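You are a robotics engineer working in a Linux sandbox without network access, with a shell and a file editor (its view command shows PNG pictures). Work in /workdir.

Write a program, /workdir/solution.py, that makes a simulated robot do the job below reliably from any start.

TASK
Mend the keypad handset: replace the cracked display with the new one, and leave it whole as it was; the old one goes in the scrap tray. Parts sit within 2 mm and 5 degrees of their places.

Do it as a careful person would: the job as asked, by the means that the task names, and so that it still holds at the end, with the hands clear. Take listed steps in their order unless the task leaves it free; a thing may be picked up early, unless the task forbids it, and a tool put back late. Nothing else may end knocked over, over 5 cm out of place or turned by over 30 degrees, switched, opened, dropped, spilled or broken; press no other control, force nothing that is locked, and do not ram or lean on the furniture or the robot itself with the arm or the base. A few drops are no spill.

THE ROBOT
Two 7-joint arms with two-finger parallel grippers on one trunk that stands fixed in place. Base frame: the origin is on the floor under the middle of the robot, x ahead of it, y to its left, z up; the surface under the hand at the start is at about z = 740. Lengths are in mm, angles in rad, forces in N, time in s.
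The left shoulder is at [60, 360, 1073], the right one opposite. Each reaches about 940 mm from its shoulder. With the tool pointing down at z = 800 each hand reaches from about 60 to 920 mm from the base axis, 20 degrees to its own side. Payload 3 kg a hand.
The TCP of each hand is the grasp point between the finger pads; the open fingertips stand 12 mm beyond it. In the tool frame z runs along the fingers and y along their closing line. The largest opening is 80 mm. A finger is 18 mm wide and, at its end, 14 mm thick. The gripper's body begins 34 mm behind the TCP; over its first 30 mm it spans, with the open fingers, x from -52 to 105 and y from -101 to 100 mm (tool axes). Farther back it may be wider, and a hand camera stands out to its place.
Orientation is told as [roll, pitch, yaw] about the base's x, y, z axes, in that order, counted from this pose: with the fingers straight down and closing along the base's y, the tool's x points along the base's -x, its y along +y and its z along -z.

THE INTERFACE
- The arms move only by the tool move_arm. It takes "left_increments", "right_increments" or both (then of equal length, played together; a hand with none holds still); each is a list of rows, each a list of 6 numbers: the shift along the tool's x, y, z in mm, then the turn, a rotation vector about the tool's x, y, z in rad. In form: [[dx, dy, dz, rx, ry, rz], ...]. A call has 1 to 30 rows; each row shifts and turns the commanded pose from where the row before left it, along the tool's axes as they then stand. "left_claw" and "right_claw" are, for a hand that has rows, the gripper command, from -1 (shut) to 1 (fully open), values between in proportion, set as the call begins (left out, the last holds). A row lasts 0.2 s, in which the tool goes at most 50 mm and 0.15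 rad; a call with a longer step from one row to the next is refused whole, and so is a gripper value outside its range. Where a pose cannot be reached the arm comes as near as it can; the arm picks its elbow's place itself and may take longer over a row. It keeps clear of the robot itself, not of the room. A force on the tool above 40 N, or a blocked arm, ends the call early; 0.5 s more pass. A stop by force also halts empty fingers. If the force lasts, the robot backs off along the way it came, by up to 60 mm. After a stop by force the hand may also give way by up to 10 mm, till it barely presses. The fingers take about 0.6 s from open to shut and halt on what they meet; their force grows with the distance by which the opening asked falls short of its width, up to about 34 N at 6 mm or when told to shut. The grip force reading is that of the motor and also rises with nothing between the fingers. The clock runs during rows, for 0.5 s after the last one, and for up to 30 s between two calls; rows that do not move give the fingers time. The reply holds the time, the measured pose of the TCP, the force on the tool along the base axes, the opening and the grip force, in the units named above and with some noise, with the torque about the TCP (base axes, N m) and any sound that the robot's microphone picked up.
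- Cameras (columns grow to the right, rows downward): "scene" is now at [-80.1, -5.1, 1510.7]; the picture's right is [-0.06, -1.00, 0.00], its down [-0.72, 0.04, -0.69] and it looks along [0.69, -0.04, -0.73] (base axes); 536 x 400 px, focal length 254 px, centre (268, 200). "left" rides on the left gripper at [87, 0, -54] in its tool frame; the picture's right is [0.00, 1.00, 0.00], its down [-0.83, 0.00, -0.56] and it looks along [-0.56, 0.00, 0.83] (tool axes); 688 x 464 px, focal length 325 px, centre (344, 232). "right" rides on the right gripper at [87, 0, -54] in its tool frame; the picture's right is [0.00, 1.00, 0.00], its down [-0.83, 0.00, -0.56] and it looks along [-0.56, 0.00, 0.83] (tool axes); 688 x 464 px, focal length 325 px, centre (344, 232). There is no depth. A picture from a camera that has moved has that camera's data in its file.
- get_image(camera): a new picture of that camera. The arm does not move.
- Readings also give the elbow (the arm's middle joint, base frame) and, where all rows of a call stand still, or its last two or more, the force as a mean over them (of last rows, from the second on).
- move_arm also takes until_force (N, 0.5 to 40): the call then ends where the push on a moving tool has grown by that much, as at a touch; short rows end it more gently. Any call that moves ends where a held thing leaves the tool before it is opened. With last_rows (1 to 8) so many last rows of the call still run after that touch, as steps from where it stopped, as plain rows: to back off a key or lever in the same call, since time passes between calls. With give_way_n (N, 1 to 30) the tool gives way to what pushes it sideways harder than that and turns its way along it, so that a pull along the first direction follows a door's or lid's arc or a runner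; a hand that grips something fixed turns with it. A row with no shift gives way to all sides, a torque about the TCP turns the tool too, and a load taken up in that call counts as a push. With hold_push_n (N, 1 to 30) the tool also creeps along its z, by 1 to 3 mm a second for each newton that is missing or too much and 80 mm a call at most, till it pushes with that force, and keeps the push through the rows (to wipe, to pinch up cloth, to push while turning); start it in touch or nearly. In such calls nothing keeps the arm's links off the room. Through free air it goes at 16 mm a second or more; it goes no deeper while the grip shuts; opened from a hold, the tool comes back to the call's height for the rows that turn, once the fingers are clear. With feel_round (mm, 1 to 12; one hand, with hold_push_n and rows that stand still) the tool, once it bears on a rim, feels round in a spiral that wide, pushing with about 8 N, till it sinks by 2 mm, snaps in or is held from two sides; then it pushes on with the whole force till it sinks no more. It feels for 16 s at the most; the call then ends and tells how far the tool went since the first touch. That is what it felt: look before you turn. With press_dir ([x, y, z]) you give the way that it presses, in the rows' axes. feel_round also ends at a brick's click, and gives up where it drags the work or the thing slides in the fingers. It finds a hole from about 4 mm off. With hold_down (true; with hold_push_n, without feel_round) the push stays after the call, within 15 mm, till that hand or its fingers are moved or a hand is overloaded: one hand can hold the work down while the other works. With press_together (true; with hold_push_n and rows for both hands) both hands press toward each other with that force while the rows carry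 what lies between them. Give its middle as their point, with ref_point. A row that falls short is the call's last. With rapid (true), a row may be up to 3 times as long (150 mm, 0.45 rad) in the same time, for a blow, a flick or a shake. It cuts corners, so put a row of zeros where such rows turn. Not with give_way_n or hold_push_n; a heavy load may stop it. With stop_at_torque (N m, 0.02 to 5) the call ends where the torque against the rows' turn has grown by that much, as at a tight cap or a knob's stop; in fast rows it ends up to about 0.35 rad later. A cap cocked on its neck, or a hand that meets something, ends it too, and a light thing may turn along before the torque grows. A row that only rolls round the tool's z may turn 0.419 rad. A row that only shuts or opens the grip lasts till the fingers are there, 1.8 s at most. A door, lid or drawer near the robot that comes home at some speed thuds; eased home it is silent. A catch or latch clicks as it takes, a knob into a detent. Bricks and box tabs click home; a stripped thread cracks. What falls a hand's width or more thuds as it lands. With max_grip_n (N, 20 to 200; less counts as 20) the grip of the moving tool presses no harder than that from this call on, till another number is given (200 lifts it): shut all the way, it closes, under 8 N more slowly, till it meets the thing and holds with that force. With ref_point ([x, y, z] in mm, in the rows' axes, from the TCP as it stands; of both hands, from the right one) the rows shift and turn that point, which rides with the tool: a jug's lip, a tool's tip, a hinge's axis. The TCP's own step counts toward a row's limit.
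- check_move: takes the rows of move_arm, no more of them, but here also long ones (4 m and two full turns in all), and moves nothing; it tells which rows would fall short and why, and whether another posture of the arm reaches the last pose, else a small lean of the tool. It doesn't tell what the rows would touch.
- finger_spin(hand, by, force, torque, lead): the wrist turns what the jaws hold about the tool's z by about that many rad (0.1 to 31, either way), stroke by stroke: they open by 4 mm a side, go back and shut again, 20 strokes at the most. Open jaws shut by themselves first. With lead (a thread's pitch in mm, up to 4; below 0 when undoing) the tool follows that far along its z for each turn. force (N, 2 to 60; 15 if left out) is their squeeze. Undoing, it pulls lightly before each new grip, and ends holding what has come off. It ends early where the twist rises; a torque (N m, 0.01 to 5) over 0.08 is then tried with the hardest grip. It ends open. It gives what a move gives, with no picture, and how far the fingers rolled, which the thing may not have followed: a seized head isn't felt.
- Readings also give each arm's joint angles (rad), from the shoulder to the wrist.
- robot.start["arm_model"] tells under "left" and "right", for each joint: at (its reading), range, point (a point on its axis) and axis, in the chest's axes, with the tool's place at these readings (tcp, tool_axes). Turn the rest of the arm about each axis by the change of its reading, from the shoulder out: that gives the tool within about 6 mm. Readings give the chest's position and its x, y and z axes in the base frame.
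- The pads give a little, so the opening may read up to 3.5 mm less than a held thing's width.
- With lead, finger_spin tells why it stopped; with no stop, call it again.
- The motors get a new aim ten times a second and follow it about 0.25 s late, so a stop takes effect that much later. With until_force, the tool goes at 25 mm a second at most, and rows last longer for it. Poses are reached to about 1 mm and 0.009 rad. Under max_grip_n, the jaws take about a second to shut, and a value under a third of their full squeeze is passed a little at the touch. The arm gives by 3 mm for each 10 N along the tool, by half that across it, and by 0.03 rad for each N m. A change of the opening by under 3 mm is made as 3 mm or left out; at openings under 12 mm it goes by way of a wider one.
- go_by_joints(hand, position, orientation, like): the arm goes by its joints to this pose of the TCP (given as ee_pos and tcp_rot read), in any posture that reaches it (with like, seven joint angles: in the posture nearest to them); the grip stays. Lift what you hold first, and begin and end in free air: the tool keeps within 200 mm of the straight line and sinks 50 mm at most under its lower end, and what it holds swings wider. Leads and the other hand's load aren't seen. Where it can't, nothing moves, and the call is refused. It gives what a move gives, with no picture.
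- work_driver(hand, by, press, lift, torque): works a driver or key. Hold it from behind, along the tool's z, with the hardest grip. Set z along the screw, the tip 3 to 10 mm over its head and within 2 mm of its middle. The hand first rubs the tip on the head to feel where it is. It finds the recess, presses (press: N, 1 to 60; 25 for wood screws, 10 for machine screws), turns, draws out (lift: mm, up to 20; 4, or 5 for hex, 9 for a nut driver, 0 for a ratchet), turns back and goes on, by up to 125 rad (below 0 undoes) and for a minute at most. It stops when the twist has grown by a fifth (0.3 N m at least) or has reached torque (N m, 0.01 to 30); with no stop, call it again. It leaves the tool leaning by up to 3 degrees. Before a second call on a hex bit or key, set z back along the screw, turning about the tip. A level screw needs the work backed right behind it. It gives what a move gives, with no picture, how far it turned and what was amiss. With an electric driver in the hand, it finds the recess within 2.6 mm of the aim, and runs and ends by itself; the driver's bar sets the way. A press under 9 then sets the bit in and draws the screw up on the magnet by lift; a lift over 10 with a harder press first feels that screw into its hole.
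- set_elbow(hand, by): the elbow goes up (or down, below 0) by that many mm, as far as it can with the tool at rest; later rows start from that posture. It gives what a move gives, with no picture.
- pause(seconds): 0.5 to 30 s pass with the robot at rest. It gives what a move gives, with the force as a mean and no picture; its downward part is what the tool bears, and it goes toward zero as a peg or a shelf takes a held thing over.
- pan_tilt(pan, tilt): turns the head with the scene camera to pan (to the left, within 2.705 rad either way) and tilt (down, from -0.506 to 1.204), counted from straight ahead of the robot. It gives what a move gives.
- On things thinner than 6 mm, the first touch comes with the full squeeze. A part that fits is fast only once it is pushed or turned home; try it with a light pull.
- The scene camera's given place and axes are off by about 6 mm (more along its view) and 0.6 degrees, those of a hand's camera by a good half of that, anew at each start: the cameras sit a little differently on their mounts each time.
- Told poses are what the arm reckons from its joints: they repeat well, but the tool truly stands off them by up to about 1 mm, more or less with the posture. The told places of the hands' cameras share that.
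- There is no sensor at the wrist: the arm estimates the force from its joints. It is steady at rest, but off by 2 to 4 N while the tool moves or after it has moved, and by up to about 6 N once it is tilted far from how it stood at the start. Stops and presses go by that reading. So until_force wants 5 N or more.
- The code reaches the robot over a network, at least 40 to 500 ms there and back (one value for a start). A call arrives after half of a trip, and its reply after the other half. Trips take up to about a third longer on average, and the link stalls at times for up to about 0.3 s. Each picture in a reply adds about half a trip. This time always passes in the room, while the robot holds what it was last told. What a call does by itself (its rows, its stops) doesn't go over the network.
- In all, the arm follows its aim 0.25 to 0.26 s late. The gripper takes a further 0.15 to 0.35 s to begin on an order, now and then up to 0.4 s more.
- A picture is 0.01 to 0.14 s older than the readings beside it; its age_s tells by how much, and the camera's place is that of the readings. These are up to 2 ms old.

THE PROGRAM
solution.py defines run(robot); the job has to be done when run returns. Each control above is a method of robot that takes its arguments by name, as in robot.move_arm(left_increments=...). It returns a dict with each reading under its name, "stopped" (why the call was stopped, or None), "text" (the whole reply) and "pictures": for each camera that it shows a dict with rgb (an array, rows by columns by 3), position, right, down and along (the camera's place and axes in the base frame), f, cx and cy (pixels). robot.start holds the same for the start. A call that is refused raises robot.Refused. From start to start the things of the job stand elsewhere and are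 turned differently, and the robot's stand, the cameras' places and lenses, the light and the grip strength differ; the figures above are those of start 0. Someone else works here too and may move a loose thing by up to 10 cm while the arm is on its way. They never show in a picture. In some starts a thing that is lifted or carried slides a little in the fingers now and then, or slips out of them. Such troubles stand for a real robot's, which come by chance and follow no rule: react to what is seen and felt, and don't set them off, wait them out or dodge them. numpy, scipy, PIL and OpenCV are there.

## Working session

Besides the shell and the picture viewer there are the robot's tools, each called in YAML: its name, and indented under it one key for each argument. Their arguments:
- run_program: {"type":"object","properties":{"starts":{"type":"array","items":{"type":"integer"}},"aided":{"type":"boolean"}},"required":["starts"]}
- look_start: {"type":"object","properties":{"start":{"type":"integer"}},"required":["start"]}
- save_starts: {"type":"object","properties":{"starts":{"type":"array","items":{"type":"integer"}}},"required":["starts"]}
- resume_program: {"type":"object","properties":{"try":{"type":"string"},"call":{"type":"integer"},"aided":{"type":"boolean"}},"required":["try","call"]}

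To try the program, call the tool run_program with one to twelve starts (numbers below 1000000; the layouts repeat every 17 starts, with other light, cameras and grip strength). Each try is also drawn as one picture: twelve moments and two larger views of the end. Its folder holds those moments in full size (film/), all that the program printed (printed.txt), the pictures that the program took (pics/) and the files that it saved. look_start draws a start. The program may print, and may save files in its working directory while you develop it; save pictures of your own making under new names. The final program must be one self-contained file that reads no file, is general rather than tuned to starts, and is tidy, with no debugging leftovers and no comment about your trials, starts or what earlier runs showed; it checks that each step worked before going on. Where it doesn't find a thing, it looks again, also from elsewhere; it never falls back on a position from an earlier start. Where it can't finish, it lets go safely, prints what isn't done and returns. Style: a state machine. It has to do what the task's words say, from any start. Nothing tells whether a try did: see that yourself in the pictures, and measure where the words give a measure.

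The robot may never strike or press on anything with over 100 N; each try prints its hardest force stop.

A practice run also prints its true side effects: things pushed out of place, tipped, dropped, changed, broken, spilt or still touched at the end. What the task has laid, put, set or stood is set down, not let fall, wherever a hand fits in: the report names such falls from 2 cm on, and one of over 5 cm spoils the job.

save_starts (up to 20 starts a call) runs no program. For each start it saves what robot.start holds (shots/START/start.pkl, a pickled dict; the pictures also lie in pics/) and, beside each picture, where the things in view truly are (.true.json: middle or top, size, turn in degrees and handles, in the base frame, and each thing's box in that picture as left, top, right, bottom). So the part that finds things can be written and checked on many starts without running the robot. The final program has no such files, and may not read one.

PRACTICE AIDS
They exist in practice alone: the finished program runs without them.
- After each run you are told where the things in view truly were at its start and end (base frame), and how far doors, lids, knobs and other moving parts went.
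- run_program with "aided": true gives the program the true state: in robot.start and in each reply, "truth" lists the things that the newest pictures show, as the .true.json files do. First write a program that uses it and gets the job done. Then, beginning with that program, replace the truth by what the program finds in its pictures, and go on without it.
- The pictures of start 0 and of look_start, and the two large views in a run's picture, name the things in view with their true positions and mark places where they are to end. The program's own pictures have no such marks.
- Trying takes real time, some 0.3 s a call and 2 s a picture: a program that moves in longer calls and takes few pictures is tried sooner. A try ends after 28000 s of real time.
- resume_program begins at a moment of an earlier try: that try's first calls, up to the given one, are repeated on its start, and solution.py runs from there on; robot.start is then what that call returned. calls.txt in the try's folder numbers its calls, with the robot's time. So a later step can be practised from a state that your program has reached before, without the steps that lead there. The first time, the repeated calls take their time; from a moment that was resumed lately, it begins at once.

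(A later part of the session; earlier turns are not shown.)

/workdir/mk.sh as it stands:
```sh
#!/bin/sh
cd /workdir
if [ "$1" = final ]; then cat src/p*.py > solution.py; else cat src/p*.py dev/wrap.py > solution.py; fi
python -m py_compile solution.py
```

run_program:
  starts: [0,1,3,4,6,7,8,11,13,16]
  aided: true

```text
start 0: the program ran to its end; ended at 697 s after 471 calls; force stops 1, the hardest at 40 N; side effects: none; picture: runs/032_start0/film.png
truly, at the start (base frame, mm): new display middle [522.0, -187.0, 756.0], turned -56.0 degrees; keypad middle [638.0, -85.0, 776.0], turned -90.0 degrees; phone body middle [664.0, -85.0, 767.0], turned -90.0 degrees; display frame middle [664.0, -85.0, 772.0], turned -90.0 degrees; front cover middle [664.0, -85.0, 773.0], turned -90.0 degrees; cracked display middle [688.0, -85.0, 771.0], turned -90.0 degrees; scrap tray top [649.0, 185.0, 744.0], turned -90.0 degrees; red parts board middle [522.0, -187.0, 747.0], turned -56.0 degrees; scrap tray middle [649.0, 185.0, 753.0], turned -90.0 degrees; leaflet middle [912.0, -117.0, 873.0], turned -86.0 degrees
truly, at the end (base frame, mm): new display middle [688.0, -85.0, 771.0], turned -90.0 degrees; keypad middle [638.0, -85.0, 776.0], turned -90.0 degrees; phone body middle [664.0, -85.0, 767.0], turned -90.0 degrees; display frame middle [664.0, -85.0, 772.0], turned -90.0 degrees; front cover middle [664.0, -85.0, 773.0], turned -90.0 degrees; cracked display middle [649.0, 185.0, 746.0], turned -90.0 degrees; scrap tray top [652.0, 171.0, 744.0], turned -88.0 degrees; red parts board middle [522.0, -187.0, 747.0], turned -56.0 degrees
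The front cover slipped out of the fingers.
The cracked display slipped out of the fingers.
The cracked display slipped out of the fingers.
The cracked display slipped out of the fingers.
The cracked display slipped out of the fingers.
The display frame slipped out of the fingers.
The new display is in, the handset is shut, and the cracked display lies in the scrap tray.

start 1: the program ran to its end; ended at 644 s after 391 calls; force stops 0; side effects: none; picture: runs/032_start1/film.png
truly, at the start (base frame, mm): new display middle [583.0, -180.0, 756.0], turned -105.0 degrees; keypad middle [588.0, -35.0, 776.0], turned -90.0 degrees; phone body middle [614.0, -35.0, 767.0], turned -90.0 degrees; display frame middle [614.0, -35.0, 772.0], turned -90.0 degrees; front cover middle [614.0, -35.0, 773.0], turned -90.0 degrees; cracked display middle [638.0, -35.0, 771.0], turned -90.0 degrees; scrap tray top [599.0, 235.0, 744.0], turned -90.0 degrees; scrap tray middle [599.0, 235.0, 753.0], turned -90.0 degrees; red parts board middle [583.0, -180.0, 747.0], turned -105.0 degrees; leaflet middle [855.0, -120.0, 873.0], turned -106.0 degrees
truly, at the end (base frame, mm): new display middle [638.0, -35.0, 771.0], turned -90.0 degrees; keypad middle [588.0, -35.0, 776.0], turned -90.0 degrees; phone body middle [614.0, -35.0, 767.0], turned -90.0 degrees; display frame middle [614.0, -35.0, 772.0], turned -90.0 degrees; front cover middle [614.0, -35.0, 773.0], turned -90.0 degrees; cracked display middle [600.0, 235.0, 746.0], turned -90.0 degrees; scrap tray top [599.0, 237.0, 744.0], turned -90.0 degrees; scrap tray middle [599.0, 237.0, 753.0], turned -90.0 degrees; red parts board middle [583.0, -182.0, 747.0], turned -104.0 degrees
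The front cover slipped out of the fingers.
The front cover slipped out of the fingers.
The keypad slipped out of the fingers.
The display frame slipped out of the fingers.
The cracked display slipped out of the fingers.
The new display slipped out of the fingers.
The new display slipped out of the fingers.
The new display is in, the handset is shut, and the cracked display lies in the scrap tray.

start 3: the program ran to its end; ended at 620 s after 390 calls; force stops 0; side effects: none; picture: runs/032_start3/film.png
truly, at the start (base frame, mm): new display middle [534.0, -171.0, 756.0], turned -72.0 degrees; keypad middle [638.0, 15.0, 776.0], turned -90.0 degrees; phone body middle [664.0, 15.0, 767.0], turned -90.0 degrees; display frame middle [664.0, 15.0, 772.0], turned -90.0 degrees; front cover middle [664.0, 15.0, 773.0], turned -90.0 degrees; cracked display middle [688.0, 15.0, 771.0], turned -90.0 degrees; scrap tray top [649.0, 285.0, 744.0], turned -90.0 degrees; red parts board middle [534.0, -171.0, 747.0], turned -72.0 degrees; scrap tray middle [649.0, 285.0, 753.0], turned -90.0 degrees
truly, at the end (base frame, mm): new display middle [688.0, 15.0, 771.0], turned -90.0 degrees; keypad middle [638.0, 15.0, 776.0], turned -90.0 degrees; phone body middle [664.0, 15.0, 767.0], turned -90.0 degrees; display frame middle [664.0, 15.0, 772.0], turned -90.0 degrees; front cover middle [664.0, 15.0, 773.0], turned -90.0 degrees; cracked display middle [654.0, 257.0, 746.0], turned -132.0 degrees; scrap tray top [649.0, 285.0, 744.0], turned -90.0 degrees; red parts board middle [534.0, -171.0, 747.0], turned -72.0 degrees
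The keypad slipped out of the fingers.
The display frame slipped out of the fingers.
The cracked display slipped out of the fingers.
The cracked display slipped out of the fingers.
The display frame slipped out of the fingers.
The display frame slipped out of the fingers.
The new display is in, the handset is shut, and the cracked display lies in the scrap tray.

start 4: the program ran to its end; ended at 633 s after 398 calls; force stops 0; side effects: none; picture: runs/032_start4/film.png
truly, at the start (base frame, mm): new display middle [617.0, -211.0, 756.0], turned -61.0 degrees; keypad middle [638.0, -85.0, 776.0], turned -90.0 degrees; phone body middle [664.0, -85.0, 767.0], turned -90.0 degrees; display frame middle [664.0, -85.0, 772.0], turned -90.0 degrees; front cover middle [664.0, -85.0, 773.0], turned -90.0 degrees; cracked display middle [688.0, -85.0, 771.0], turned -90.0 degrees; scrap tray top [649.0, 185.0, 744.0], turned -90.0 degrees; red parts board middle [617.0, -211.0, 747.0], turned -61.0 degrees; scrap tray middle [649.0, 185.0, 753.0], turned -90.0 degrees
truly, at the end (base frame, mm): new display middle [688.0, -85.0, 771.0], turned -90.0 degrees; keypad middle [638.0, -86.0, 776.0], turned -89.0 degrees; phone body middle [664.0, -85.0, 767.0], turned -90.0 degrees; display frame middle [664.0, -85.0, 772.0], turned -89.0 degrees; front cover middle [664.0, -85.0, 773.0], turned -89.0 degrees; cracked display middle [652.0, 187.0, 746.0], turned -89.0 degrees; scrap tray top [649.0, 185.0, 744.0], turned -90.0 degrees; red parts board middle [604.0, -204.0, 747.0], turned -61.0 degrees
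The front cover slipped out of the fingers.
The keypad slipped out of the fingers.
The keypad slipped out of the fingers.
The new display slipped out of the fingers.
The new display slipped out of the fingers.
The display frame slipped out of the fingers.
The new display is in, the handset is shut, and the cracked display lies in the scrap tray.

start 6: the program ran to its end; ended at 794 s after 500 calls; force stops 0; side effects: none; picture: runs/032_start6/film.png
truly, at the start (base frame, mm): new display middle [676.0, -303.0, 756.0], turned -122.0 degrees; keypad middle [738.0, -85.0, 776.0], turned -90.0 degrees; phone body middle [764.0, -85.0, 767.0], turned -90.0 degrees; display frame middle [764.0, -85.0, 772.0], turned -90.0 degrees; front cover middle [764.0, -85.0, 773.0], turned -90.0 degrees; cracked display middle [788.0, -85.0, 771.0], turned -90.0 degrees; scrap tray top [749.0, 185.0, 744.0], turned -90.0 degrees; scrap tray middle [749.0, 185.0, 753.0], turned -90.0 degrees; red parts board middle [676.0, -303.0, 747.0], turned -122.0 degrees
truly, at the end (base frame, mm): new display middle [788.0, -85.0, 771.0], turned -90.0 degrees; keypad middle [738.0, -85.0, 776.0], turned -90.0 degrees; phone body middle [764.0, -85.0, 767.0], turned -90.0 degrees; front cover middle [764.0, -85.0, 773.0], turned -90.0 degrees; cracked display middle [751.0, 185.0, 746.0], turned -90.0 degrees; scrap tray top [749.0, 185.0, 744.0], turned -90.0 degrees
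The front cover slipped out of the fingers.
The front cover slipped out of the fingers.
The keypad slipped out of the fingers.
The keypad slipped out of the fingers.
The display frame slipped out of the fingers.
The keypad slipped out of the fingers.
The new display is in, the handset is shut, and the cracked display lies in the scrap tray.

start 7: the program ran to its end; ended at 448 s after 311 calls; force stops 0; side effects: none; picture: runs/032_start7/film.png
truly, at the start (base frame, mm): new display middle [574.0, 1.0, 756.0], turned -69.0 degrees; keypad middle [688.0, 65.0, 776.0], turned -90.0 degrees; phone body middle [714.0, 65.0, 767.0], turned -90.0 degrees; display frame middle [714.0, 65.0, 772.0], turned -90.0 degrees; front cover middle [714.0, 65.0, 773.0], turned -90.0 degrees; cracked display middle [738.0, 65.0, 771.0], turned -90.0 degrees; scrap tray top [699.0, 335.0, 744.0], turned -90.0 degrees; red parts board middle [574.0, 1.0, 747.0], turned -69.0 degrees; scrap tray middle [699.0, 335.0, 753.0], turned -90.0 degrees
truly, at the end (base frame, mm): new display middle [738.0, 65.0, 771.0], turned -90.0 degrees; keypad middle [688.0, 65.0, 776.0], turned -90.0 degrees; phone body middle [714.0, 65.0, 767.0], turned -90.0 degrees; display frame middle [714.0, 65.0, 772.0], turned -90.0 degrees; front cover middle [714.0, 65.0, 773.0], turned -90.0 degrees; cracked display middle [709.0, 294.0, 746.0], turned -90.0 degrees; scrap tray top [699.0, 335.0, 744.0], turned -90.0 degrees
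The keypad slipped out of the fingers.
The display frame slipped out of the fingers.
The cracked display slipped out of the fingers.
The cracked display slipped out of the fingers.
The keypad slipped out of the fingers.
The keypad slipped out of the fingers.
The keypad slipped out of the fingers.
The new display is in, the handset is shut, and the cracked display lies in the scrap tray.

start 8: the program ran to its end; ended at 406 s after 280 calls; force stops 0; side effects: none; picture: runs/032_start8/film.png
truly, at the start (base frame, mm): new display middle [554.0, -249.0, 756.0], turned -118.0 degrees; keypad middle [638.0, -135.0, 776.0], turned -90.0 degrees; phone body middle [664.0, -135.0, 767.0], turned -90.0 degrees; display frame middle [664.0, -135.0, 772.0], turned -90.0 degrees; front cover middle [664.0, -135.0, 773.0], turned -90.0 degrees; cracked display middle [688.0, -135.0, 771.0], turned -90.0 degrees; scrap tray top [649.0, 135.0, 744.0], turned -90.0 degrees; red parts board middle [554.0, -249.0, 747.0], turned -118.0 degrees; scrap tray middle [649.0, 135.0, 753.0], turned -90.0 degrees; leaflet middle [886.0, -94.0, 873.0], turned -86.0 degrees
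truly, at the end (base frame, mm): new display middle [688.0, -135.0, 771.0], turned -90.0 degrees; keypad middle [638.0, -135.0, 776.0], turned -90.0 degrees; phone body middle [664.0, -135.0, 767.0], turned -90.0 degrees; display frame middle [664.0, -135.0, 772.0], turned -90.0 degrees; front cover middle [664.0, -135.0, 773.0], turned -90.0 degrees; cracked display middle [651.0, 134.0, 746.0], turned -90.0 degrees; scrap tray top [649.0, 135.0, 744.0], turned -90.0 degrees; red parts board middle [554.0, -249.0, 747.0], turned -118.0 degrees
The keypad slipped out of the fingers.
The display frame slipped out of the fingers.
The new display slipped out of the fingers.
The new display is in, the handset is shut, and the cracked display lies in the scrap tray.

start 11: the program ran to its end; ended at 591 s after 337 calls; force stops 0; side effects: none; picture: runs/032_start11/film.png
truly, at the start (base frame, mm): new display middle [681.0, -314.0, 756.0], turned -107.0 degrees; keypad middle [738.0, -85.0, 776.0], turned -90.0 degrees; phone body middle [764.0, -85.0, 767.0], turned -90.0 degrees; display frame middle [764.0, -85.0, 772.0], turned -90.0 degrees; front cover middle [764.0, -85.0, 773.0], turned -90.0 degrees; cracked display middle [788.0, -85.0, 771.0], turned -90.0 degrees; scrap tray top [749.0, 185.0, 744.0], turned -90.0 degrees; scrap tray middle [749.0, 185.0, 753.0], turned -90.0 degrees; red parts board middle [681.0, -314.0, 747.0], turned -107.0 degrees
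truly, at the end (base frame, mm): keypad middle [738.0, -85.0, 776.0], turned -90.0 degrees; phone body middle [764.0, -85.0, 767.0], turned -90.0 degrees; front cover middle [764.0, -85.0, 773.0], turned -90.0 degrees; cracked display middle [750.0, 185.0, 746.0], turned -105.0 degrees; scrap tray top [748.0, 185.0, 744.0], turned -90.0 degrees
The front cover slipped out of the fingers.
The front cover slipped out of the fingers.
The keypad slipped out of the fingers.
The display frame slipped out of the fingers.
The cracked display slipped out of the fingers.
The cracked display slipped out of the fingers.
The new display is in, the handset is shut, and the cracked display lies in the scrap tray.

start 13: the program ran to its end; ended at 753 s after 463 calls; force stops 0; side effects: none; picture: runs/032_start13/film.png
truly, at the start (base frame, mm): new display middle [613.0, -128.0, 756.0], turned -68.0 degrees; keypad middle [688.0, 15.0, 776.0], turned -90.0 degrees; phone body middle [714.0, 15.0, 767.0], turned -90.0 degrees; display frame middle [714.0, 15.0, 772.0], turned -90.0 degrees; front cover middle [714.0, 15.0, 773.0], turned -90.0 degrees; cracked display middle [738.0, 15.0, 771.0], turned -90.0 degrees; scrap tray top [699.0, 285.0, 744.0], turned -90.0 degrees; scrap tray middle [699.0, 285.0, 753.0], turned -90.0 degrees; red parts board middle [613.0, -128.0, 747.0], turned -68.0 degrees; leaflet middle [963.0, 67.0, 873.0], turned -71.0 degrees
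truly, at the end (base frame, mm): new display middle [738.0, 15.0, 771.0], turned -90.0 degrees; keypad middle [688.0, 15.0, 776.0], turned -90.0 degrees; phone body middle [714.0, 15.0, 767.0], turned -90.0 degrees; display frame middle [714.0, 15.0, 772.0], turned -90.0 degrees; front cover middle [714.0, 15.0, 773.0], turned -89.0 degrees; cracked display middle [701.0, 286.0, 746.0], turned -90.0 degrees; scrap tray top [699.0, 285.0, 744.0], turned -90.0 degrees
The display frame slipped out of the fingers.
The display frame slipped out of the fingers.
The display frame slipped out of the fingers.
The display frame slipped out of the fingers.
The display frame slipped out of the fingers.
The display frame slipped out of the fingers.
The new display is in, the handset is shut, and the cracked display lies in the scrap tray.

start 16: the program ran to its end; ended at 728 s after 432 calls; force stops 0; side effects: none; picture: runs/032_start16/film.png
truly, at the start (base frame, mm): new display middle [802.0, -144.0, 756.0], turned -72.0 degrees; keypad middle [738.0, 65.0, 776.0], turned -90.0 degrees; phone body middle [764.0, 65.0, 767.0], turned -90.0 degrees; display frame middle [764.0, 65.0, 772.0], turned -90.0 degrees; front cover middle [764.0, 65.0, 773.0], turned -90.0 degrees; cracked display middle [788.0, 65.0, 771.0], turned -90.0 degrees; scrap tray top [749.0, 335.0, 744.0], turned -90.0 degrees; red parts board middle [802.0, -144.0, 747.0], turned -72.0 degrees; scrap tray middle [749.0, 335.0, 753.0], turned -90.0 degrees
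truly, at the end (base frame, mm): new display middle [788.0, 65.0, 771.0], turned -90.0 degrees; keypad middle [738.0, 65.0, 776.0], turned -90.0 degrees; phone body middle [764.0, 65.0, 767.0], turned -90.0 degrees; display frame middle [764.0, 65.0, 772.0], turned -90.0 degrees; front cover middle [764.0, 65.0, 773.0], turned -90.0 degrees; cracked display middle [754.0, 307.0, 746.0], turned -90.0 degrees; scrap tray top [749.0, 335.0, 744.0], turned -90.0 degrees
The front cover slipped out of the fingers.
The front cover slipped out of the fingers.
The keypad slipped out of the fingers.
The display frame slipped out of the fingers.
The display frame slipped out of the fingers.
The cracked display slipped out of the fingers.
The new display is in, the handset is shut, and the cracked display lies in the scrap tray.
```

```bash
cd /workdir; python st.py 032; grep -h "blocked" runs/032_start*/log.txt | head; ./mk.sh final; wc solution.py; awk 'length>120{print "long: "FNR}' solution.py; python -m pyflakes solution.py 2>&1 | head; python - <<'E'
import ast,re,collections
s=open('/workdir/solution.py').read(); t=ast.parse(s)
names=[n.name for n in ast.walk(t) if isinstance(n,(ast.FunctionDef,ast.ClassDef))]+[x.id for n in t.body if isinstance(n,ast.Assign) for tt in n.targets for x in ast.walk(tt) if isinstance(x,ast.Name)]
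names+=[n.attr for n in ast.walk(t) if isinstance(n,ast.Attribute) and isinstance(n.ctx,ast.Store)]
print('used once only:',[n for n in set(names) if len(re.findall(r'\b'+n+r'\b',s))<2])
print(re.findall(r'open\(|pickle|truth|import os|debug|start \d|trial',s))
E
sed -n '/^# -* hands/,/^class Hand/p;/def swing(self/,/def picture/p;/def turn_over/,/def lay_down/p' solution.py
```

```text
032_start0 t 695.1  | cov:cGT!LOSTfcGfcDfcDf | key:fcGT | frm:fcGT | old:fcGS!LOSTfcGS!LOSTfcGS!LOSTfcGfcGfcDfcGS!LOSTfcGfcGfcDfcGS | new:fcGlv | frm:fcG!LOSTf<inspect>cGlvP | key:fcGlv | cov:fcGlvP DONE
032_start1 t 642.3  | cov:cGT!LOSTfcDfcGT!LOSTf | key:fcGT!LOSTf | frm:fcGT!LOSTfcGT | old:fcGS!LOSTfcGS | new:fcG!LOSTfcGT!LOSTfcDfcGTcGlv | frm:fcGlvP | key:fcGlv | cov:fcGlvP DONE
032_start3 t 617.9  | cov:cGT | key:fcGT!LOSTf | frm:fcGT!LOSTfcGT | old:fcGS!LOSTfcGS!LOSTf | new:fcGlvr | frm:fcG!LOSTf<inspect>cG!LOSTfcDfcDfcDfcGT<inspect>cGlvP | key:fcGlv | cov:fcGlvP DONE
032_start4 t 630.8  | cov:cGT!LOSTf | key:fcGT!LOSTfcGT!LOSTf | frm:fcGT | old:fcGS | new:fcG!LOSTfcDfcDfcGT!LOSTfcDfcGlv | frm:fcG!LOSTfcGT<inspect>cGlvP | key:fcGlv | cov:fcGlvrP DONE
032_start6 t 792.3  | cov:cGT!LOSTfcDfcDfcDfcGT!LOSTf | key:fcGT!LOSTfcGT!LOSTfcGT | frm:fcGT | old:fcGTcGS | new:fcGlv | frm:fcG!LOSTfcDfcDfcDfcGT<inspect>cGlvP | key:fcG!LOSTfcGT<inspect>cGlv | cov:fcGlvP DONE
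032_start7 t 446.3  | cov:cGT | key:fcGT!LOSTf | frm:fcGT!LOSTf | old:fcGS!LOSTfcGS!LOSTf | new:fcGlv | frm:fcGlvP | key:fcG!LOSTfcGT!LOSTfcGT!LOSTf<inspect>cGlv | cov:fcGlvP DONE
032_start8 t 404.4  | cov:cGT | key:fcGT!LOSTfcDf | frm:fcGT!LOSTf | old:fcGS | new:fcG!LOSTfcGlvr | frm:fcGlvP | key:fcGlv | cov:fcGlvP DONE
032_start11 t 589.2  | cov:cGT!LOSTfcDfcDfcDfcGT!LOSTf | key:fcGT!LOSTf | frm:fcGT!LOSTf | old:fcGT!LOSTfcGS!LOSTfcGS | new:fcGlv | frm:fcGlvP | key:fcGlv | cov:fcGlvP DONE
032_start13 t 751.3  | cov:cGT | key:fcGT | frm:fcGT!LOSTfcGT | old:fcGS | new:fcGlv | frm:fcG!LOSTfcG!LOSTfcDfcDfcGT<inspect>cG!LOSTfcDfcGT<inspect>cG!LOSTfcGT!LOSTf<inspect>cGlvP | key:fcGlv | cov:fcGlvP DONE
032_start16 t 726.1  | cov:cGT!LOSTfcDfcDfcDfcGT!LOSTfcGT | key:fcGT!LOSTf | frm:fcGT!LOSTf??cDf?cDfcDf??cGT!LOSTfcGT | old:fcGS!LOSTf | new:fcGTcGlv | frm:fcGlvP | key:fcGlv | cov:fcGlvP DONE
 1532  8844 73913 solution.py
python3.13: No module named pyflakes
used once only: ['__post_init__']
['trial', 'trial', 'trial', 'trial', 'trial', 'trial']
# --------------------------------------------------------------------- hands
# A hand's pose has its origin at the TCP, z up along the fingers and y along their closing line.

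TABLE_Z = 740.0
TRAVEL_Z = TABLE_Z + 80
TIP = 12.0                  # the fingertips stand this far beyond the TCP
FULL_OPENING = 80.0
TOUCH_FORCE = 5.0
SHOULDER = np.array([60.0, 360.0, 1073.0])
STRETCH_EASY, STRETCH_MOST = 690.0, 712.0       # from shoulder to wrist
WRIST_TURN_MOST = 1.9
MEETING = np.array([470.0, 0.0, 950.0])         # where one hand passes a part to the other
ALOFT = level(MEETING + UP * 100)               # where a hand begins and ends its swing to that place
UPRIGHT = (0.0, -0.8, 0.0, 2.7, 0.0, 1.2, 0.0)  # joint angles that keep the elbow up and in, for either arm
PASSING = (0.1, 0.3, 0.2, 2.45, 1.8, 1.4, -0.9)
PASSING_CROSSWISE = (*PASSING[:6], PASSING[6] - QUARTER)
PALM = np.vstack([lattice(np.linspace(-52, 52, 5), np.linspace(-100, 100, 11), [34]),
                  lattice((-105, -80), (-40, -20, 0, 20, 40), [34])])
FINGER = np.vstack([lattice((-8, -4, 0, 4, 8), (2, 7, 12), [-TIP]),
                    lattice((-9, 0, 9), (0, 7, 14), (-9, -3, 4)),
                    lattice((-10, 10), [24], [14]), lattice((-11, 11), [35], [24])])


def hand_points(opening):
    """Points on the outside of a hand."""
    finger = FINGER + [0, opening / 2, 0]
    return np.vstack([finger, finger * [1, -1, 1], PALM])


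class Hand:
    def swing(self, goal, posture=UPRIGHT):
        """Go by the joints, to end in a posture like the given one; tell whether the hand got there."""
        angles = Rotation.from_matrix(goal[:3, :3]).as_euler('xyz')
        try:
            self.reading = self.robot.go_by_joints(hand=self.side, position=goal[:3, 3].tolist(),
                                                   orientation=angles.tolist(), like=list(posture))
        except self.robot.Refused:
            return False
        self.aim = self.pose if self.reading['stopped'] else goal
        return not self.reading['stopped']

    def park(self):
        """Get out of the way, the last stretch by the joints, so that the elbow does not drift outward."""
        if norm((self.aim - self.home)[:3, 3]) > 10:
            self.travel(nudged(self.home, (150, 0, -60)), TRAVEL_Z + 60, FULL_OPENING)
            if not self.swing(self.home):
                self.move(self.home)

    def take(self, pose, posture, width):
        """Come in along the fingers and shut them on a thing that the other hand holds; tell whether it is held."""
        self.set_opening(width + 14)
        if (self.swing(pose @ frame(UP * 60), posture) and self.move(pose @ frame(UP * 14), 10, rest=1)
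                and self.move(pose, 4, rest=2, until_force=2 * TOUCH_FORCE)):
            for opening in (width + 1, width - 3, 0):
                self.set_opening(opening)
        return width - 3.5 < self.gap < width + 2

    def swing_back(self, goal):
        """Come back from the meeting of the hands: roll the wrist straight, then swing to this pose."""
        for _ in range(3):
            if tilt_of(self.aim) > 1.2:
                self.move(frame(self.aim[:3, 3], self.inward[:3, :3]))
            if self.swing(goal):
                break

    def picture(self):
    def turn_over(self):
        """Hold a part that lay face down on edge between the hands, and take it from its face with the other hand."""
        giver, part = self.hand, self.part
        taker, = (hand for hand in self.hands if hand is not giver)
        length, width, thickness = part.model.size
        quarters = round(yaw_of(self.held) / QUARTER)
        place = giver.inward @ level((0, 0, 0), quarters * QUARTER)
        pose, posture = taker.inward @ frame(UP * (TIP - thickness - 1)), PASSING
        if length > 60:
            pose = pose @ frame((math.copysign(26, self.held[0, 3]) - self.held[0, 3], 0, 0))
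        else:
            pose, posture = pose @ level((0, 0, 0), -math.copysign(QUARTER, taker.shoulder[1])), PASSING_CROSSWISE
            width = width if quarters % 2 else length
        if not (giver.move(raised(giver.aim, 60), CARRY_STEP) and giver.move(ALOFT, CARRY_STEP)):
            return self.lost
        if giver.swing(self.hand_for(place), PASSING) and self.holding():
            if taker.take(pose, posture, width):
                part.model = part.sides[0]
                self.held = np.linalg.inv(taker.pose) @ place @ frame(UP * thickness, turn((math.pi, 0, 0)))
                self.hand, self.grip = taker, Grip(taker, pose, width, width + 14, 0.0)
            free = giver if self.hand is taker else taker
            free.set_opening(max(free.gap, width) + 14)
            free.move(free.aim @ frame(UP * 60), 10)
            free.swing_back(free.home)
        self.hand.swing_back(ALOFT)
        return self.lay_down if self.holding() else self.lost

    def lay_down(self):
```

```bash
cd /workdir; sed -i 's/\btrials\b/draws/g' src/p3_vision.py; ./mk.sh final; awk 'length>120{print "long: "FNR}' solution.py; grep -n "draws" solution.py; tail -22 solution.py; cp -r src src_v033; md5sum solution.py
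```

```text
378:            draws = centre[random.integers(len(centre), size=count)] + random.normal(size=(count, 6)) * scatter
379:            draws[:len(centre)] = centre
381:            poses[:, :3, :3] = turn(draws[:, 3:]) @ guess[:3, :3]
382:            poses[:, :3, 3] += draws[:, :3]
383:            score = self.scores(model, poses, reach * model.grain) - 0.002 * np.square(draws / spread).sum(1)
385:            centre = draws[order[:12]]
896:    """The hand, its pose on top of the part, and the shift that draws the part farthest into the open."""
        return self.begin_step

    def finish(self):
        self.withdraw()
        print('The new display is in, the handset is shut, and the cracked display lies in the scrap tray.')

    def give_up(self):
        """Set down whatever is held, get clear, and tell what is left undone."""
        print(f'Stopped because {self.trouble}. Not done: '
              + '; '.join(f'{part.name} {destination}' for part, destination in self.steps) + '.')
        if self.held is not None:
            self.lower(self.over(self.hand.aim, TABLE_Z))
            self.let_go()
        self.withdraw()

    def withdraw(self):
        for hand in sorted(self.hands, key=lambda h: h is not self.hand):
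            hand.park()


def run(robot):
    Job(robot).run()
88721b0918a9d550e7e60e2c8a0fa5d8  solution.py
```

run_program:
  starts: [300,301,302,303,304,305,306,307,308,309,310,311]

```text
start 300: the program ran to its end; ended at 469 s after 315 calls; force stops 0; side effects: none; picture: runs/033_start300/film.png
truly, at the start (base frame, mm): new display middle [681.0, -314.0, 756.0], turned -107.0 degrees; keypad middle [738.0, -85.0, 776.0], turned -90.0 degrees; phone body middle [764.0, -85.0, 767.0], turned -90.0 degrees; display frame middle [764.0, -85.0, 772.0], turned -90.0 degrees; front cover middle [764.0, -85.0, 773.0], turned -90.0 degrees; cracked display middle [788.0, -85.0, 771.0], turned -90.0 degrees; scrap tray top [749.0, 185.0, 744.0], turned -90.0 degrees; red parts board middle [681.0, -314.0, 747.0], turned -107.0 degrees; scrap tray middle [749.0, 185.0, 753.0], turned -90.0 degrees
truly, at the end (base frame, mm): new display middle [788.0, -85.0, 771.0], turned -90.0 degrees; keypad middle [738.0, -85.0, 776.0], turned -90.0 degrees; phone body middle [764.0, -85.0, 767.0], turned -90.0 degrees; front cover middle [764.0, -85.0, 773.0], turned -90.0 degrees; cracked display middle [751.0, 185.0, 746.0], turned -90.0 degrees; scrap tray top [749.0, 185.0, 744.0], turned -90.0 degrees
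The cracked display slipped out of the fingers.
The new display is in, the handset is shut, and the cracked display lies in the scrap tray.

start 301: the program ran to its end; ended at 424 s after 267 calls; force stops 0; side effects: none; picture: runs/033_start301/film.png
truly, at the start (base frame, mm): new display middle [792.0, -151.0, 756.0], turned -99.0 degrees; keypad middle [738.0, 15.0, 776.0], turned -90.0 degrees; phone body middle [764.0, 15.0, 767.0], turned -90.0 degrees; display frame middle [764.0, 15.0, 772.0], turned -90.0 degrees; front cover middle [764.0, 15.0, 773.0], turned -90.0 degrees; cracked display middle [788.0, 15.0, 771.0], turned -90.0 degrees; scrap tray top [749.0, 285.0, 744.0], turned -90.0 degrees; red parts board middle [792.0, -151.0, 747.0], turned -99.0 degrees; scrap tray middle [749.0, 285.0, 753.0], turned -90.0 degrees
truly, at the end (base frame, mm): new display middle [788.0, 15.0, 771.0], turned -90.0 degrees; keypad middle [738.0, 15.0, 776.0], turned -89.0 degrees; phone body middle [764.0, 15.0, 767.0], turned -90.0 degrees; display frame middle [764.0, 15.0, 772.0], turned -90.0 degrees; front cover middle [764.0, 15.0, 773.0], turned -90.0 degrees; cracked display middle [751.0, 286.0, 746.0], turned -90.0 degrees; scrap tray top [749.0, 287.0, 744.0], turned -90.0 degrees
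The new display is in, the handset is shut, and the cracked display lies in the scrap tray.

start 302: the program ran to its end; ended at 350 s after 254 calls; force stops 0; side effects: none; picture: runs/033_start302/film.png
truly, at the start (base frame, mm): new display middle [613.0, -128.0, 756.0], turned -68.0 degrees; keypad middle [688.0, 15.0, 776.0], turned -90.0 degrees; phone body middle [714.0, 15.0, 767.0], turned -90.0 degrees; display frame middle [714.0, 15.0, 772.0], turned -90.0 degrees; front cover middle [714.0, 15.0, 773.0], turned -90.0 degrees; cracked display middle [738.0, 15.0, 771.0], turned -90.0 degrees; scrap tray top [699.0, 285.0, 744.0], turned -90.0 degrees; red parts board middle [613.0, -128.0, 747.0], turned -68.0 degrees; scrap tray middle [699.0, 285.0, 753.0], turned -90.0 degrees
truly, at the end (base frame, mm): new display middle [738.0, 15.0, 771.0], turned -90.0 degrees; keypad middle [688.0, 15.0, 776.0], turned -90.0 degrees; phone body middle [714.0, 15.0, 767.0], turned -90.0 degrees; display frame middle [714.0, 15.0, 772.0], turned -90.0 degrees; front cover middle [714.0, 15.0, 773.0], turned -90.0 degrees; cracked display middle [702.0, 285.0, 746.0], turned -90.0 degrees; scrap tray top [699.0, 285.0, 744.0], turned -90.0 degrees
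The new display is in, the handset is shut, and the cracked display lies in the scrap tray.

start 303: the program ran to its end; ended at 500 s after 293 calls; force stops 0; side effects: none; picture: runs/033_start303/film.png
truly, at the start (base frame, mm): new display middle [813.0, -255.0, 756.0], turned -112.0 degrees; keypad middle [738.0, -85.0, 776.0], turned -90.0 degrees; phone body middle [764.0, -85.0, 767.0], turned -90.0 degrees; display frame middle [764.0, -85.0, 772.0], turned -90.0 degrees; front cover middle [764.0, -85.0, 773.0], turned -90.0 degrees; cracked display middle [788.0, -85.0, 771.0], turned -90.0 degrees; scrap tray top [749.0, 185.0, 744.0], turned -90.0 degrees; scrap tray middle [749.0, 185.0, 753.0], turned -90.0 degrees; red parts board middle [813.0, -255.0, 747.0], turned -112.0 degrees
truly, at the end (base frame, mm): keypad middle [738.0, -85.0, 776.0], turned -90.0 degrees; phone body middle [764.0, -85.0, 767.0], turned -90.0 degrees; front cover middle [764.0, -85.0, 773.0], turned -90.0 degrees; cracked display middle [750.0, 185.0, 746.0], turned -90.0 degrees; scrap tray top [749.0, 185.0, 744.0], turned -90.0 degrees
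The new display is in, the handset is shut, and the cracked display lies in the scrap tray.

start 304: the program ran to its end; ended at 467 s after 289 calls; force stops 0; side effects: none; picture: runs/033_start304/film.png
truly, at the start (base frame, mm): new display middle [627.0, -232.0, 756.0], turned -59.0 degrees; keypad middle [738.0, -85.0, 776.0], turned -90.0 degrees; phone body middle [764.0, -85.0, 767.0], turned -90.0 degrees; display frame middle [764.0, -85.0, 772.0], turned -90.0 degrees; front cover middle [764.0, -85.0, 773.0], turned -90.0 degrees; cracked display middle [788.0, -85.0, 771.0], turned -90.0 degrees; scrap tray top [749.0, 185.0, 744.0], turned -90.0 degrees; red parts board middle [627.0, -232.0, 747.0], turned -59.0 degrees; scrap tray middle [749.0, 185.0, 753.0], turned -90.0 degrees
truly, at the end (base frame, mm): keypad middle [738.0, -85.0, 776.0], turned -90.0 degrees; phone body middle [764.0, -85.0, 767.0], turned -90.0 degrees; front cover middle [764.0, -85.0, 773.0], turned -91.0 degrees; cracked display middle [752.0, 185.0, 746.0], turned -90.0 degrees; scrap tray top [749.0, 185.0, 744.0], turned -90.0 degrees
The new display is in, the handset is shut, and the cracked display lies in the scrap tray.

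start 305: the program ran to its end; ended at 559 s after 330 calls; force stops 0; side effects: none; picture: runs/033_start305/film.png
truly, at the start (base frame, mm): new display middle [802.0, -144.0, 756.0], turned -72.0 degrees; keypad middle [738.0, 65.0, 776.0], turned -90.0 degrees; phone body middle [764.0, 65.0, 767.0], turned -90.0 degrees; display frame middle [764.0, 65.0, 772.0], turned -90.0 degrees; front cover middle [764.0, 65.0, 773.0], turned -90.0 degrees; cracked display middle [788.0, 65.0, 771.0], turned -90.0 degrees; scrap tray top [749.0, 335.0, 744.0], turned -90.0 degrees; red parts board middle [802.0, -144.0, 747.0], turned -72.0 degrees; scrap tray middle [749.0, 335.0, 753.0], turned -90.0 degrees
truly, at the end (base frame, mm): new display middle [788.0, 65.0, 771.0], turned -90.0 degrees; keypad middle [738.0, 65.0, 776.0], turned -90.0 degrees; phone body middle [764.0, 65.0, 767.0], turned -90.0 degrees; display frame middle [764.0, 65.0, 772.0], turned -90.0 degrees; front cover middle [764.0, 65.0, 773.0], turned -90.0 degrees; cracked display middle [750.0, 336.0, 746.0], turned -90.0 degrees; scrap tray top [749.0, 335.0, 744.0], turned -90.0 degrees
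The keypad slipped out of the fingers.
The display frame slipped out of the fingers.
The new display is in, the handset is shut, and the cracked display lies in the scrap tray.

start 306: the program ran to its end; ended at 428 s after 281 calls; force stops 0; side effects: none; picture: runs/033_start306/film.png
truly, at the start (base frame, mm): new display middle [522.0, -187.0, 756.0], turned -56.0 degrees; keypad middle [638.0, -85.0, 776.0], turned -90.0 degrees; phone body middle [664.0, -85.0, 767.0], turned -90.0 degrees; display frame middle [664.0, -85.0, 772.0], turned -90.0 degrees; front cover middle [664.0, -85.0, 773.0], turned -90.0 degrees; cracked display middle [688.0, -85.0, 771.0], turned -90.0 degrees; scrap tray top [649.0, 185.0, 744.0], turned -90.0 degrees; red parts board middle [522.0, -187.0, 747.0], turned -56.0 degrees; scrap tray middle [649.0, 185.0, 753.0], turned -90.0 degrees; leaflet middle [912.0, -117.0, 873.0], turned -86.0 degrees
truly, at the end (base frame, mm): new display middle [688.0, -85.0, 771.0], turned -90.0 degrees; keypad middle [638.0, -85.0, 776.0], turned -90.0 degrees; phone body middle [664.0, -85.0, 767.0], turned -90.0 degrees; display frame middle [664.0, -85.0, 772.0], turned -91.0 degrees; front cover middle [664.0, -85.0, 773.0], turned -90.0 degrees; cracked display middle [650.0, 185.0, 746.0], turned -90.0 degrees; scrap tray top [649.0, 185.0, 744.0], turned -90.0 degrees; red parts board middle [522.0, -187.0, 747.0], turned -56.0 degrees
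The new display is in, the handset is shut, and the cracked display lies in the scrap tray.

start 307: the program ran to its end; ended at 551 s after 343 calls; force stops 0; side effects: none; picture: runs/033_start307/film.png
truly, at the start (base frame, mm): new display middle [583.0, -180.0, 756.0], turned -105.0 degrees; keypad middle [588.0, -35.0, 776.0], turned -90.0 degrees; phone body middle [614.0, -35.0, 767.0], turned -90.0 degrees; display frame middle [614.0, -35.0, 772.0], turned -90.0 degrees; front cover middle [614.0, -35.0, 773.0], turned -90.0 degrees; cracked display middle [638.0, -35.0, 771.0], turned -90.0 degrees; scrap tray top [599.0, 235.0, 744.0], turned -90.0 degrees; red parts board middle [583.0, -180.0, 747.0], turned -105.0 degrees; scrap tray middle [599.0, 235.0, 753.0], turned -90.0 degrees; leaflet middle [855.0, -120.0, 873.0], turned -106.0 degrees
truly, at the end (base frame, mm): new display middle [638.0, -35.0, 771.0], turned -90.0 degrees; keypad middle [588.0, -35.0, 776.0], turned -90.0 degrees; phone body middle [614.0, -35.0, 767.0], turned -90.0 degrees; display frame middle [614.0, -35.0, 772.0], turned -90.0 degrees; front cover middle [614.0, -35.0, 773.0], turned -90.0 degrees; cracked display middle [602.0, 236.0, 746.0], turned -89.0 degrees; scrap tray top [599.0, 235.0, 744.0], turned -90.0 degrees; scrap tray middle [599.0, 235.0, 753.0], turned -90.0 degrees; red parts board middle [583.0, -180.0, 747.0], turned -105.0 degrees
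The keypad slipped out of the fingers.
The new display is in, the handset is shut, and the cracked display lies in the scrap tray.

start 308: the program ran to its end; ended at 366 s after 266 calls; force stops 0; side effects: none; picture: runs/033_start308/film.png
truly, at the start (base frame, mm): new display middle [728.0, -208.0, 756.0], turned -110.0 degrees; keypad middle [688.0, -35.0, 776.0], turned -90.0 degrees; phone body middle [714.0, -35.0, 767.0], turned -90.0 degrees; display frame middle [714.0, -35.0, 772.0], turned -90.0 degrees; front cover middle [714.0, -35.0, 773.0], turned -90.0 degrees; cracked display middle [738.0, -35.0, 771.0], turned -90.0 degrees; scrap tray top [699.0, 235.0, 744.0], turned -90.0 degrees; scrap tray middle [699.0, 235.0, 753.0], turned -90.0 degrees; red parts board middle [728.0, -208.0, 747.0], turned -110.0 degrees
truly, at the end (base frame, mm): new display middle [738.0, -35.0, 771.0], turned -90.0 degrees; keypad middle [688.0, -35.0, 776.0], turned -89.0 degrees; phone body middle [714.0, -35.0, 767.0], turned -90.0 degrees; front cover middle [714.0, -35.0, 773.0], turned -90.0 degrees; cracked display middle [701.0, 235.0, 746.0], turned -90.0 degrees; scrap tray top [699.0, 235.0, 744.0], turned -90.0 degrees
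The new display is in, the handset is shut, and the cracked display lies in the scrap tray.

start 309: the program ran to its end; ended at 425 s after 315 calls; force stops 0; side effects: none; picture: runs/033_start309/film.png
truly, at the start (base frame, mm): new display middle [534.0, -171.0, 756.0], turned -72.0 degrees; keypad middle [638.0, 15.0, 776.0], turned -90.0 degrees; phone body middle [664.0, 15.0, 767.0], turned -90.0 degrees; display frame middle [664.0, 15.0, 772.0], turned -90.0 degrees; front cover middle [664.0, 15.0, 773.0], turned -90.0 degrees; cracked display middle [688.0, 15.0, 771.0], turned -90.0 degrees; scrap tray top [649.0, 285.0, 744.0], turned -90.0 degrees; red parts board middle [534.0, -171.0, 747.0], turned -72.0 degrees; scrap tray middle [649.0, 285.0, 753.0], turned -90.0 degrees; leaflet middle [883.0, 33.0, 873.0], turned -86.0 degrees
truly, at the end (base frame, mm): new display middle [688.0, 15.0, 771.0], turned -90.0 degrees; keypad middle [638.0, 14.0, 776.0], turned -88.0 degrees; phone body middle [664.0, 15.0, 767.0], turned -90.0 degrees; display frame middle [664.0, 15.0, 772.0], turned -89.0 degrees; front cover middle [664.0, 15.0, 773.0], turned -89.0 degrees; cracked display middle [651.0, 285.0, 746.0], turned -90.0 degrees; scrap tray top [649.0, 285.0, 744.0], turned -90.0 degrees; red parts board middle [534.0, -171.0, 747.0], turned -72.0 degrees
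The new display slipped out of the fingers.
The new display slipped out of the fingers.
The display frame slipped out of the fingers.
The new display is in, the handset is shut, and the cracked display lies in the scrap tray.

start 310: the program ran to its end; ended at 433 s after 254 calls; force stops 0; side effects: none; picture: runs/033_start310/film.png
truly, at the start (base frame, mm): new display middle [617.0, -211.0, 756.0], turned -61.0 degrees; keypad middle [638.0, -85.0, 776.0], turned -90.0 degrees; phone body middle [664.0, -85.0, 767.0], turned -90.0 degrees; display frame middle [664.0, -85.0, 772.0], turned -90.0 degrees; front cover middle [664.0, -85.0, 773.0], turned -90.0 degrees; cracked display middle [688.0, -85.0, 771.0], turned -90.0 degrees; scrap tray top [649.0, 185.0, 744.0], turned -90.0 degrees; scrap tray middle [649.0, 185.0, 753.0], turned -90.0 degrees; red parts board middle [617.0, -211.0, 747.0], turned -61.0 degrees; leaflet middle [956.0, -29.0, 873.0], turned -88.0 degrees
truly, at the end (base frame, mm): new display middle [688.0, -85.0, 771.0], turned -90.0 degrees; keypad middle [638.0, -85.0, 776.0], turned -91.0 degrees; phone body middle [664.0, -85.0, 767.0], turned -90.0 degrees; display frame middle [664.0, -85.0, 772.0], turned -90.0 degrees; front cover middle [664.0, -85.0, 773.0], turned -91.0 degrees; cracked display middle [651.0, 185.0, 746.0], turned -90.0 degrees; scrap tray top [649.0, 185.0, 744.0], turned -90.0 degrees
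The new display is in, the handset is shut, and the cracked display lies in the scrap tray.

start 311: the program ran to its end; ended at 394 s after 262 calls; force stops 0; side effects: none; picture: runs/033_start311/film.png
truly, at the start (base frame, mm): new display middle [641.0, -189.0, 756.0], turned -88.0 degrees; keypad middle [688.0, 15.0, 776.0], turned -90.0 degrees; phone body middle [714.0, 15.0, 767.0], turned -90.0 degrees; display frame middle [714.0, 15.0, 772.0], turned -90.0 degrees; front cover middle [714.0, 15.0, 773.0], turned -90.0 degrees; cracked display middle [738.0, 15.0, 771.0], turned -90.0 degrees; scrap tray top [699.0, 285.0, 744.0], turned -90.0 degrees; red parts board middle [641.0, -189.0, 747.0], turned -88.0 degrees; scrap tray middle [699.0, 285.0, 753.0], turned -90.0 degrees
truly, at the end (base frame, mm): new display middle [738.0, 15.0, 771.0], turned -90.0 degrees; keypad middle [688.0, 15.0, 776.0], turned -90.0 degrees; phone body middle [714.0, 15.0, 767.0], turned -90.0 degrees; display frame middle [714.0, 15.0, 772.0], turned -90.0 degrees; front cover middle [714.0, 15.0, 773.0], turned -90.0 degrees; cracked display middle [701.0, 286.0, 746.0], turned -89.0 degrees; scrap tray top [699.0, 285.0, 744.0], turned -90.0 degrees
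The new display is in, the handset is shut, and the cracked display lies in the scrap tray.
```

```bash
cd /workdir; ls runs/033_start303/pics | tail -4; python - <<'E'
import glob,cv2,numpy as np
rows=[]
for s in (300,303,304,308):
    f=sorted(glob.glob(f'/workdir/runs/033_start{s}/pics/*.png')+glob.glob(f'/workdir/runs/033_start{s}/pics/*.jpg'))
    ims=[]
    for p in (f[-7],f[-1]):
        im=cv2.imread(p)[::-1,::-1][40:400,164:524].copy()
        cv2.putText(im,f'{s} '+p.split('/')[-1],(4,18),0,.55,(0,255,255),2); ims.append(im)
    rows.append(np.vstack(ims))
cv2.imwrite('/workdir/pics/m.png',np.hstack(rows))
E
```

```text
319_right.json
319_right.png
335_right.json
335_right.png
```

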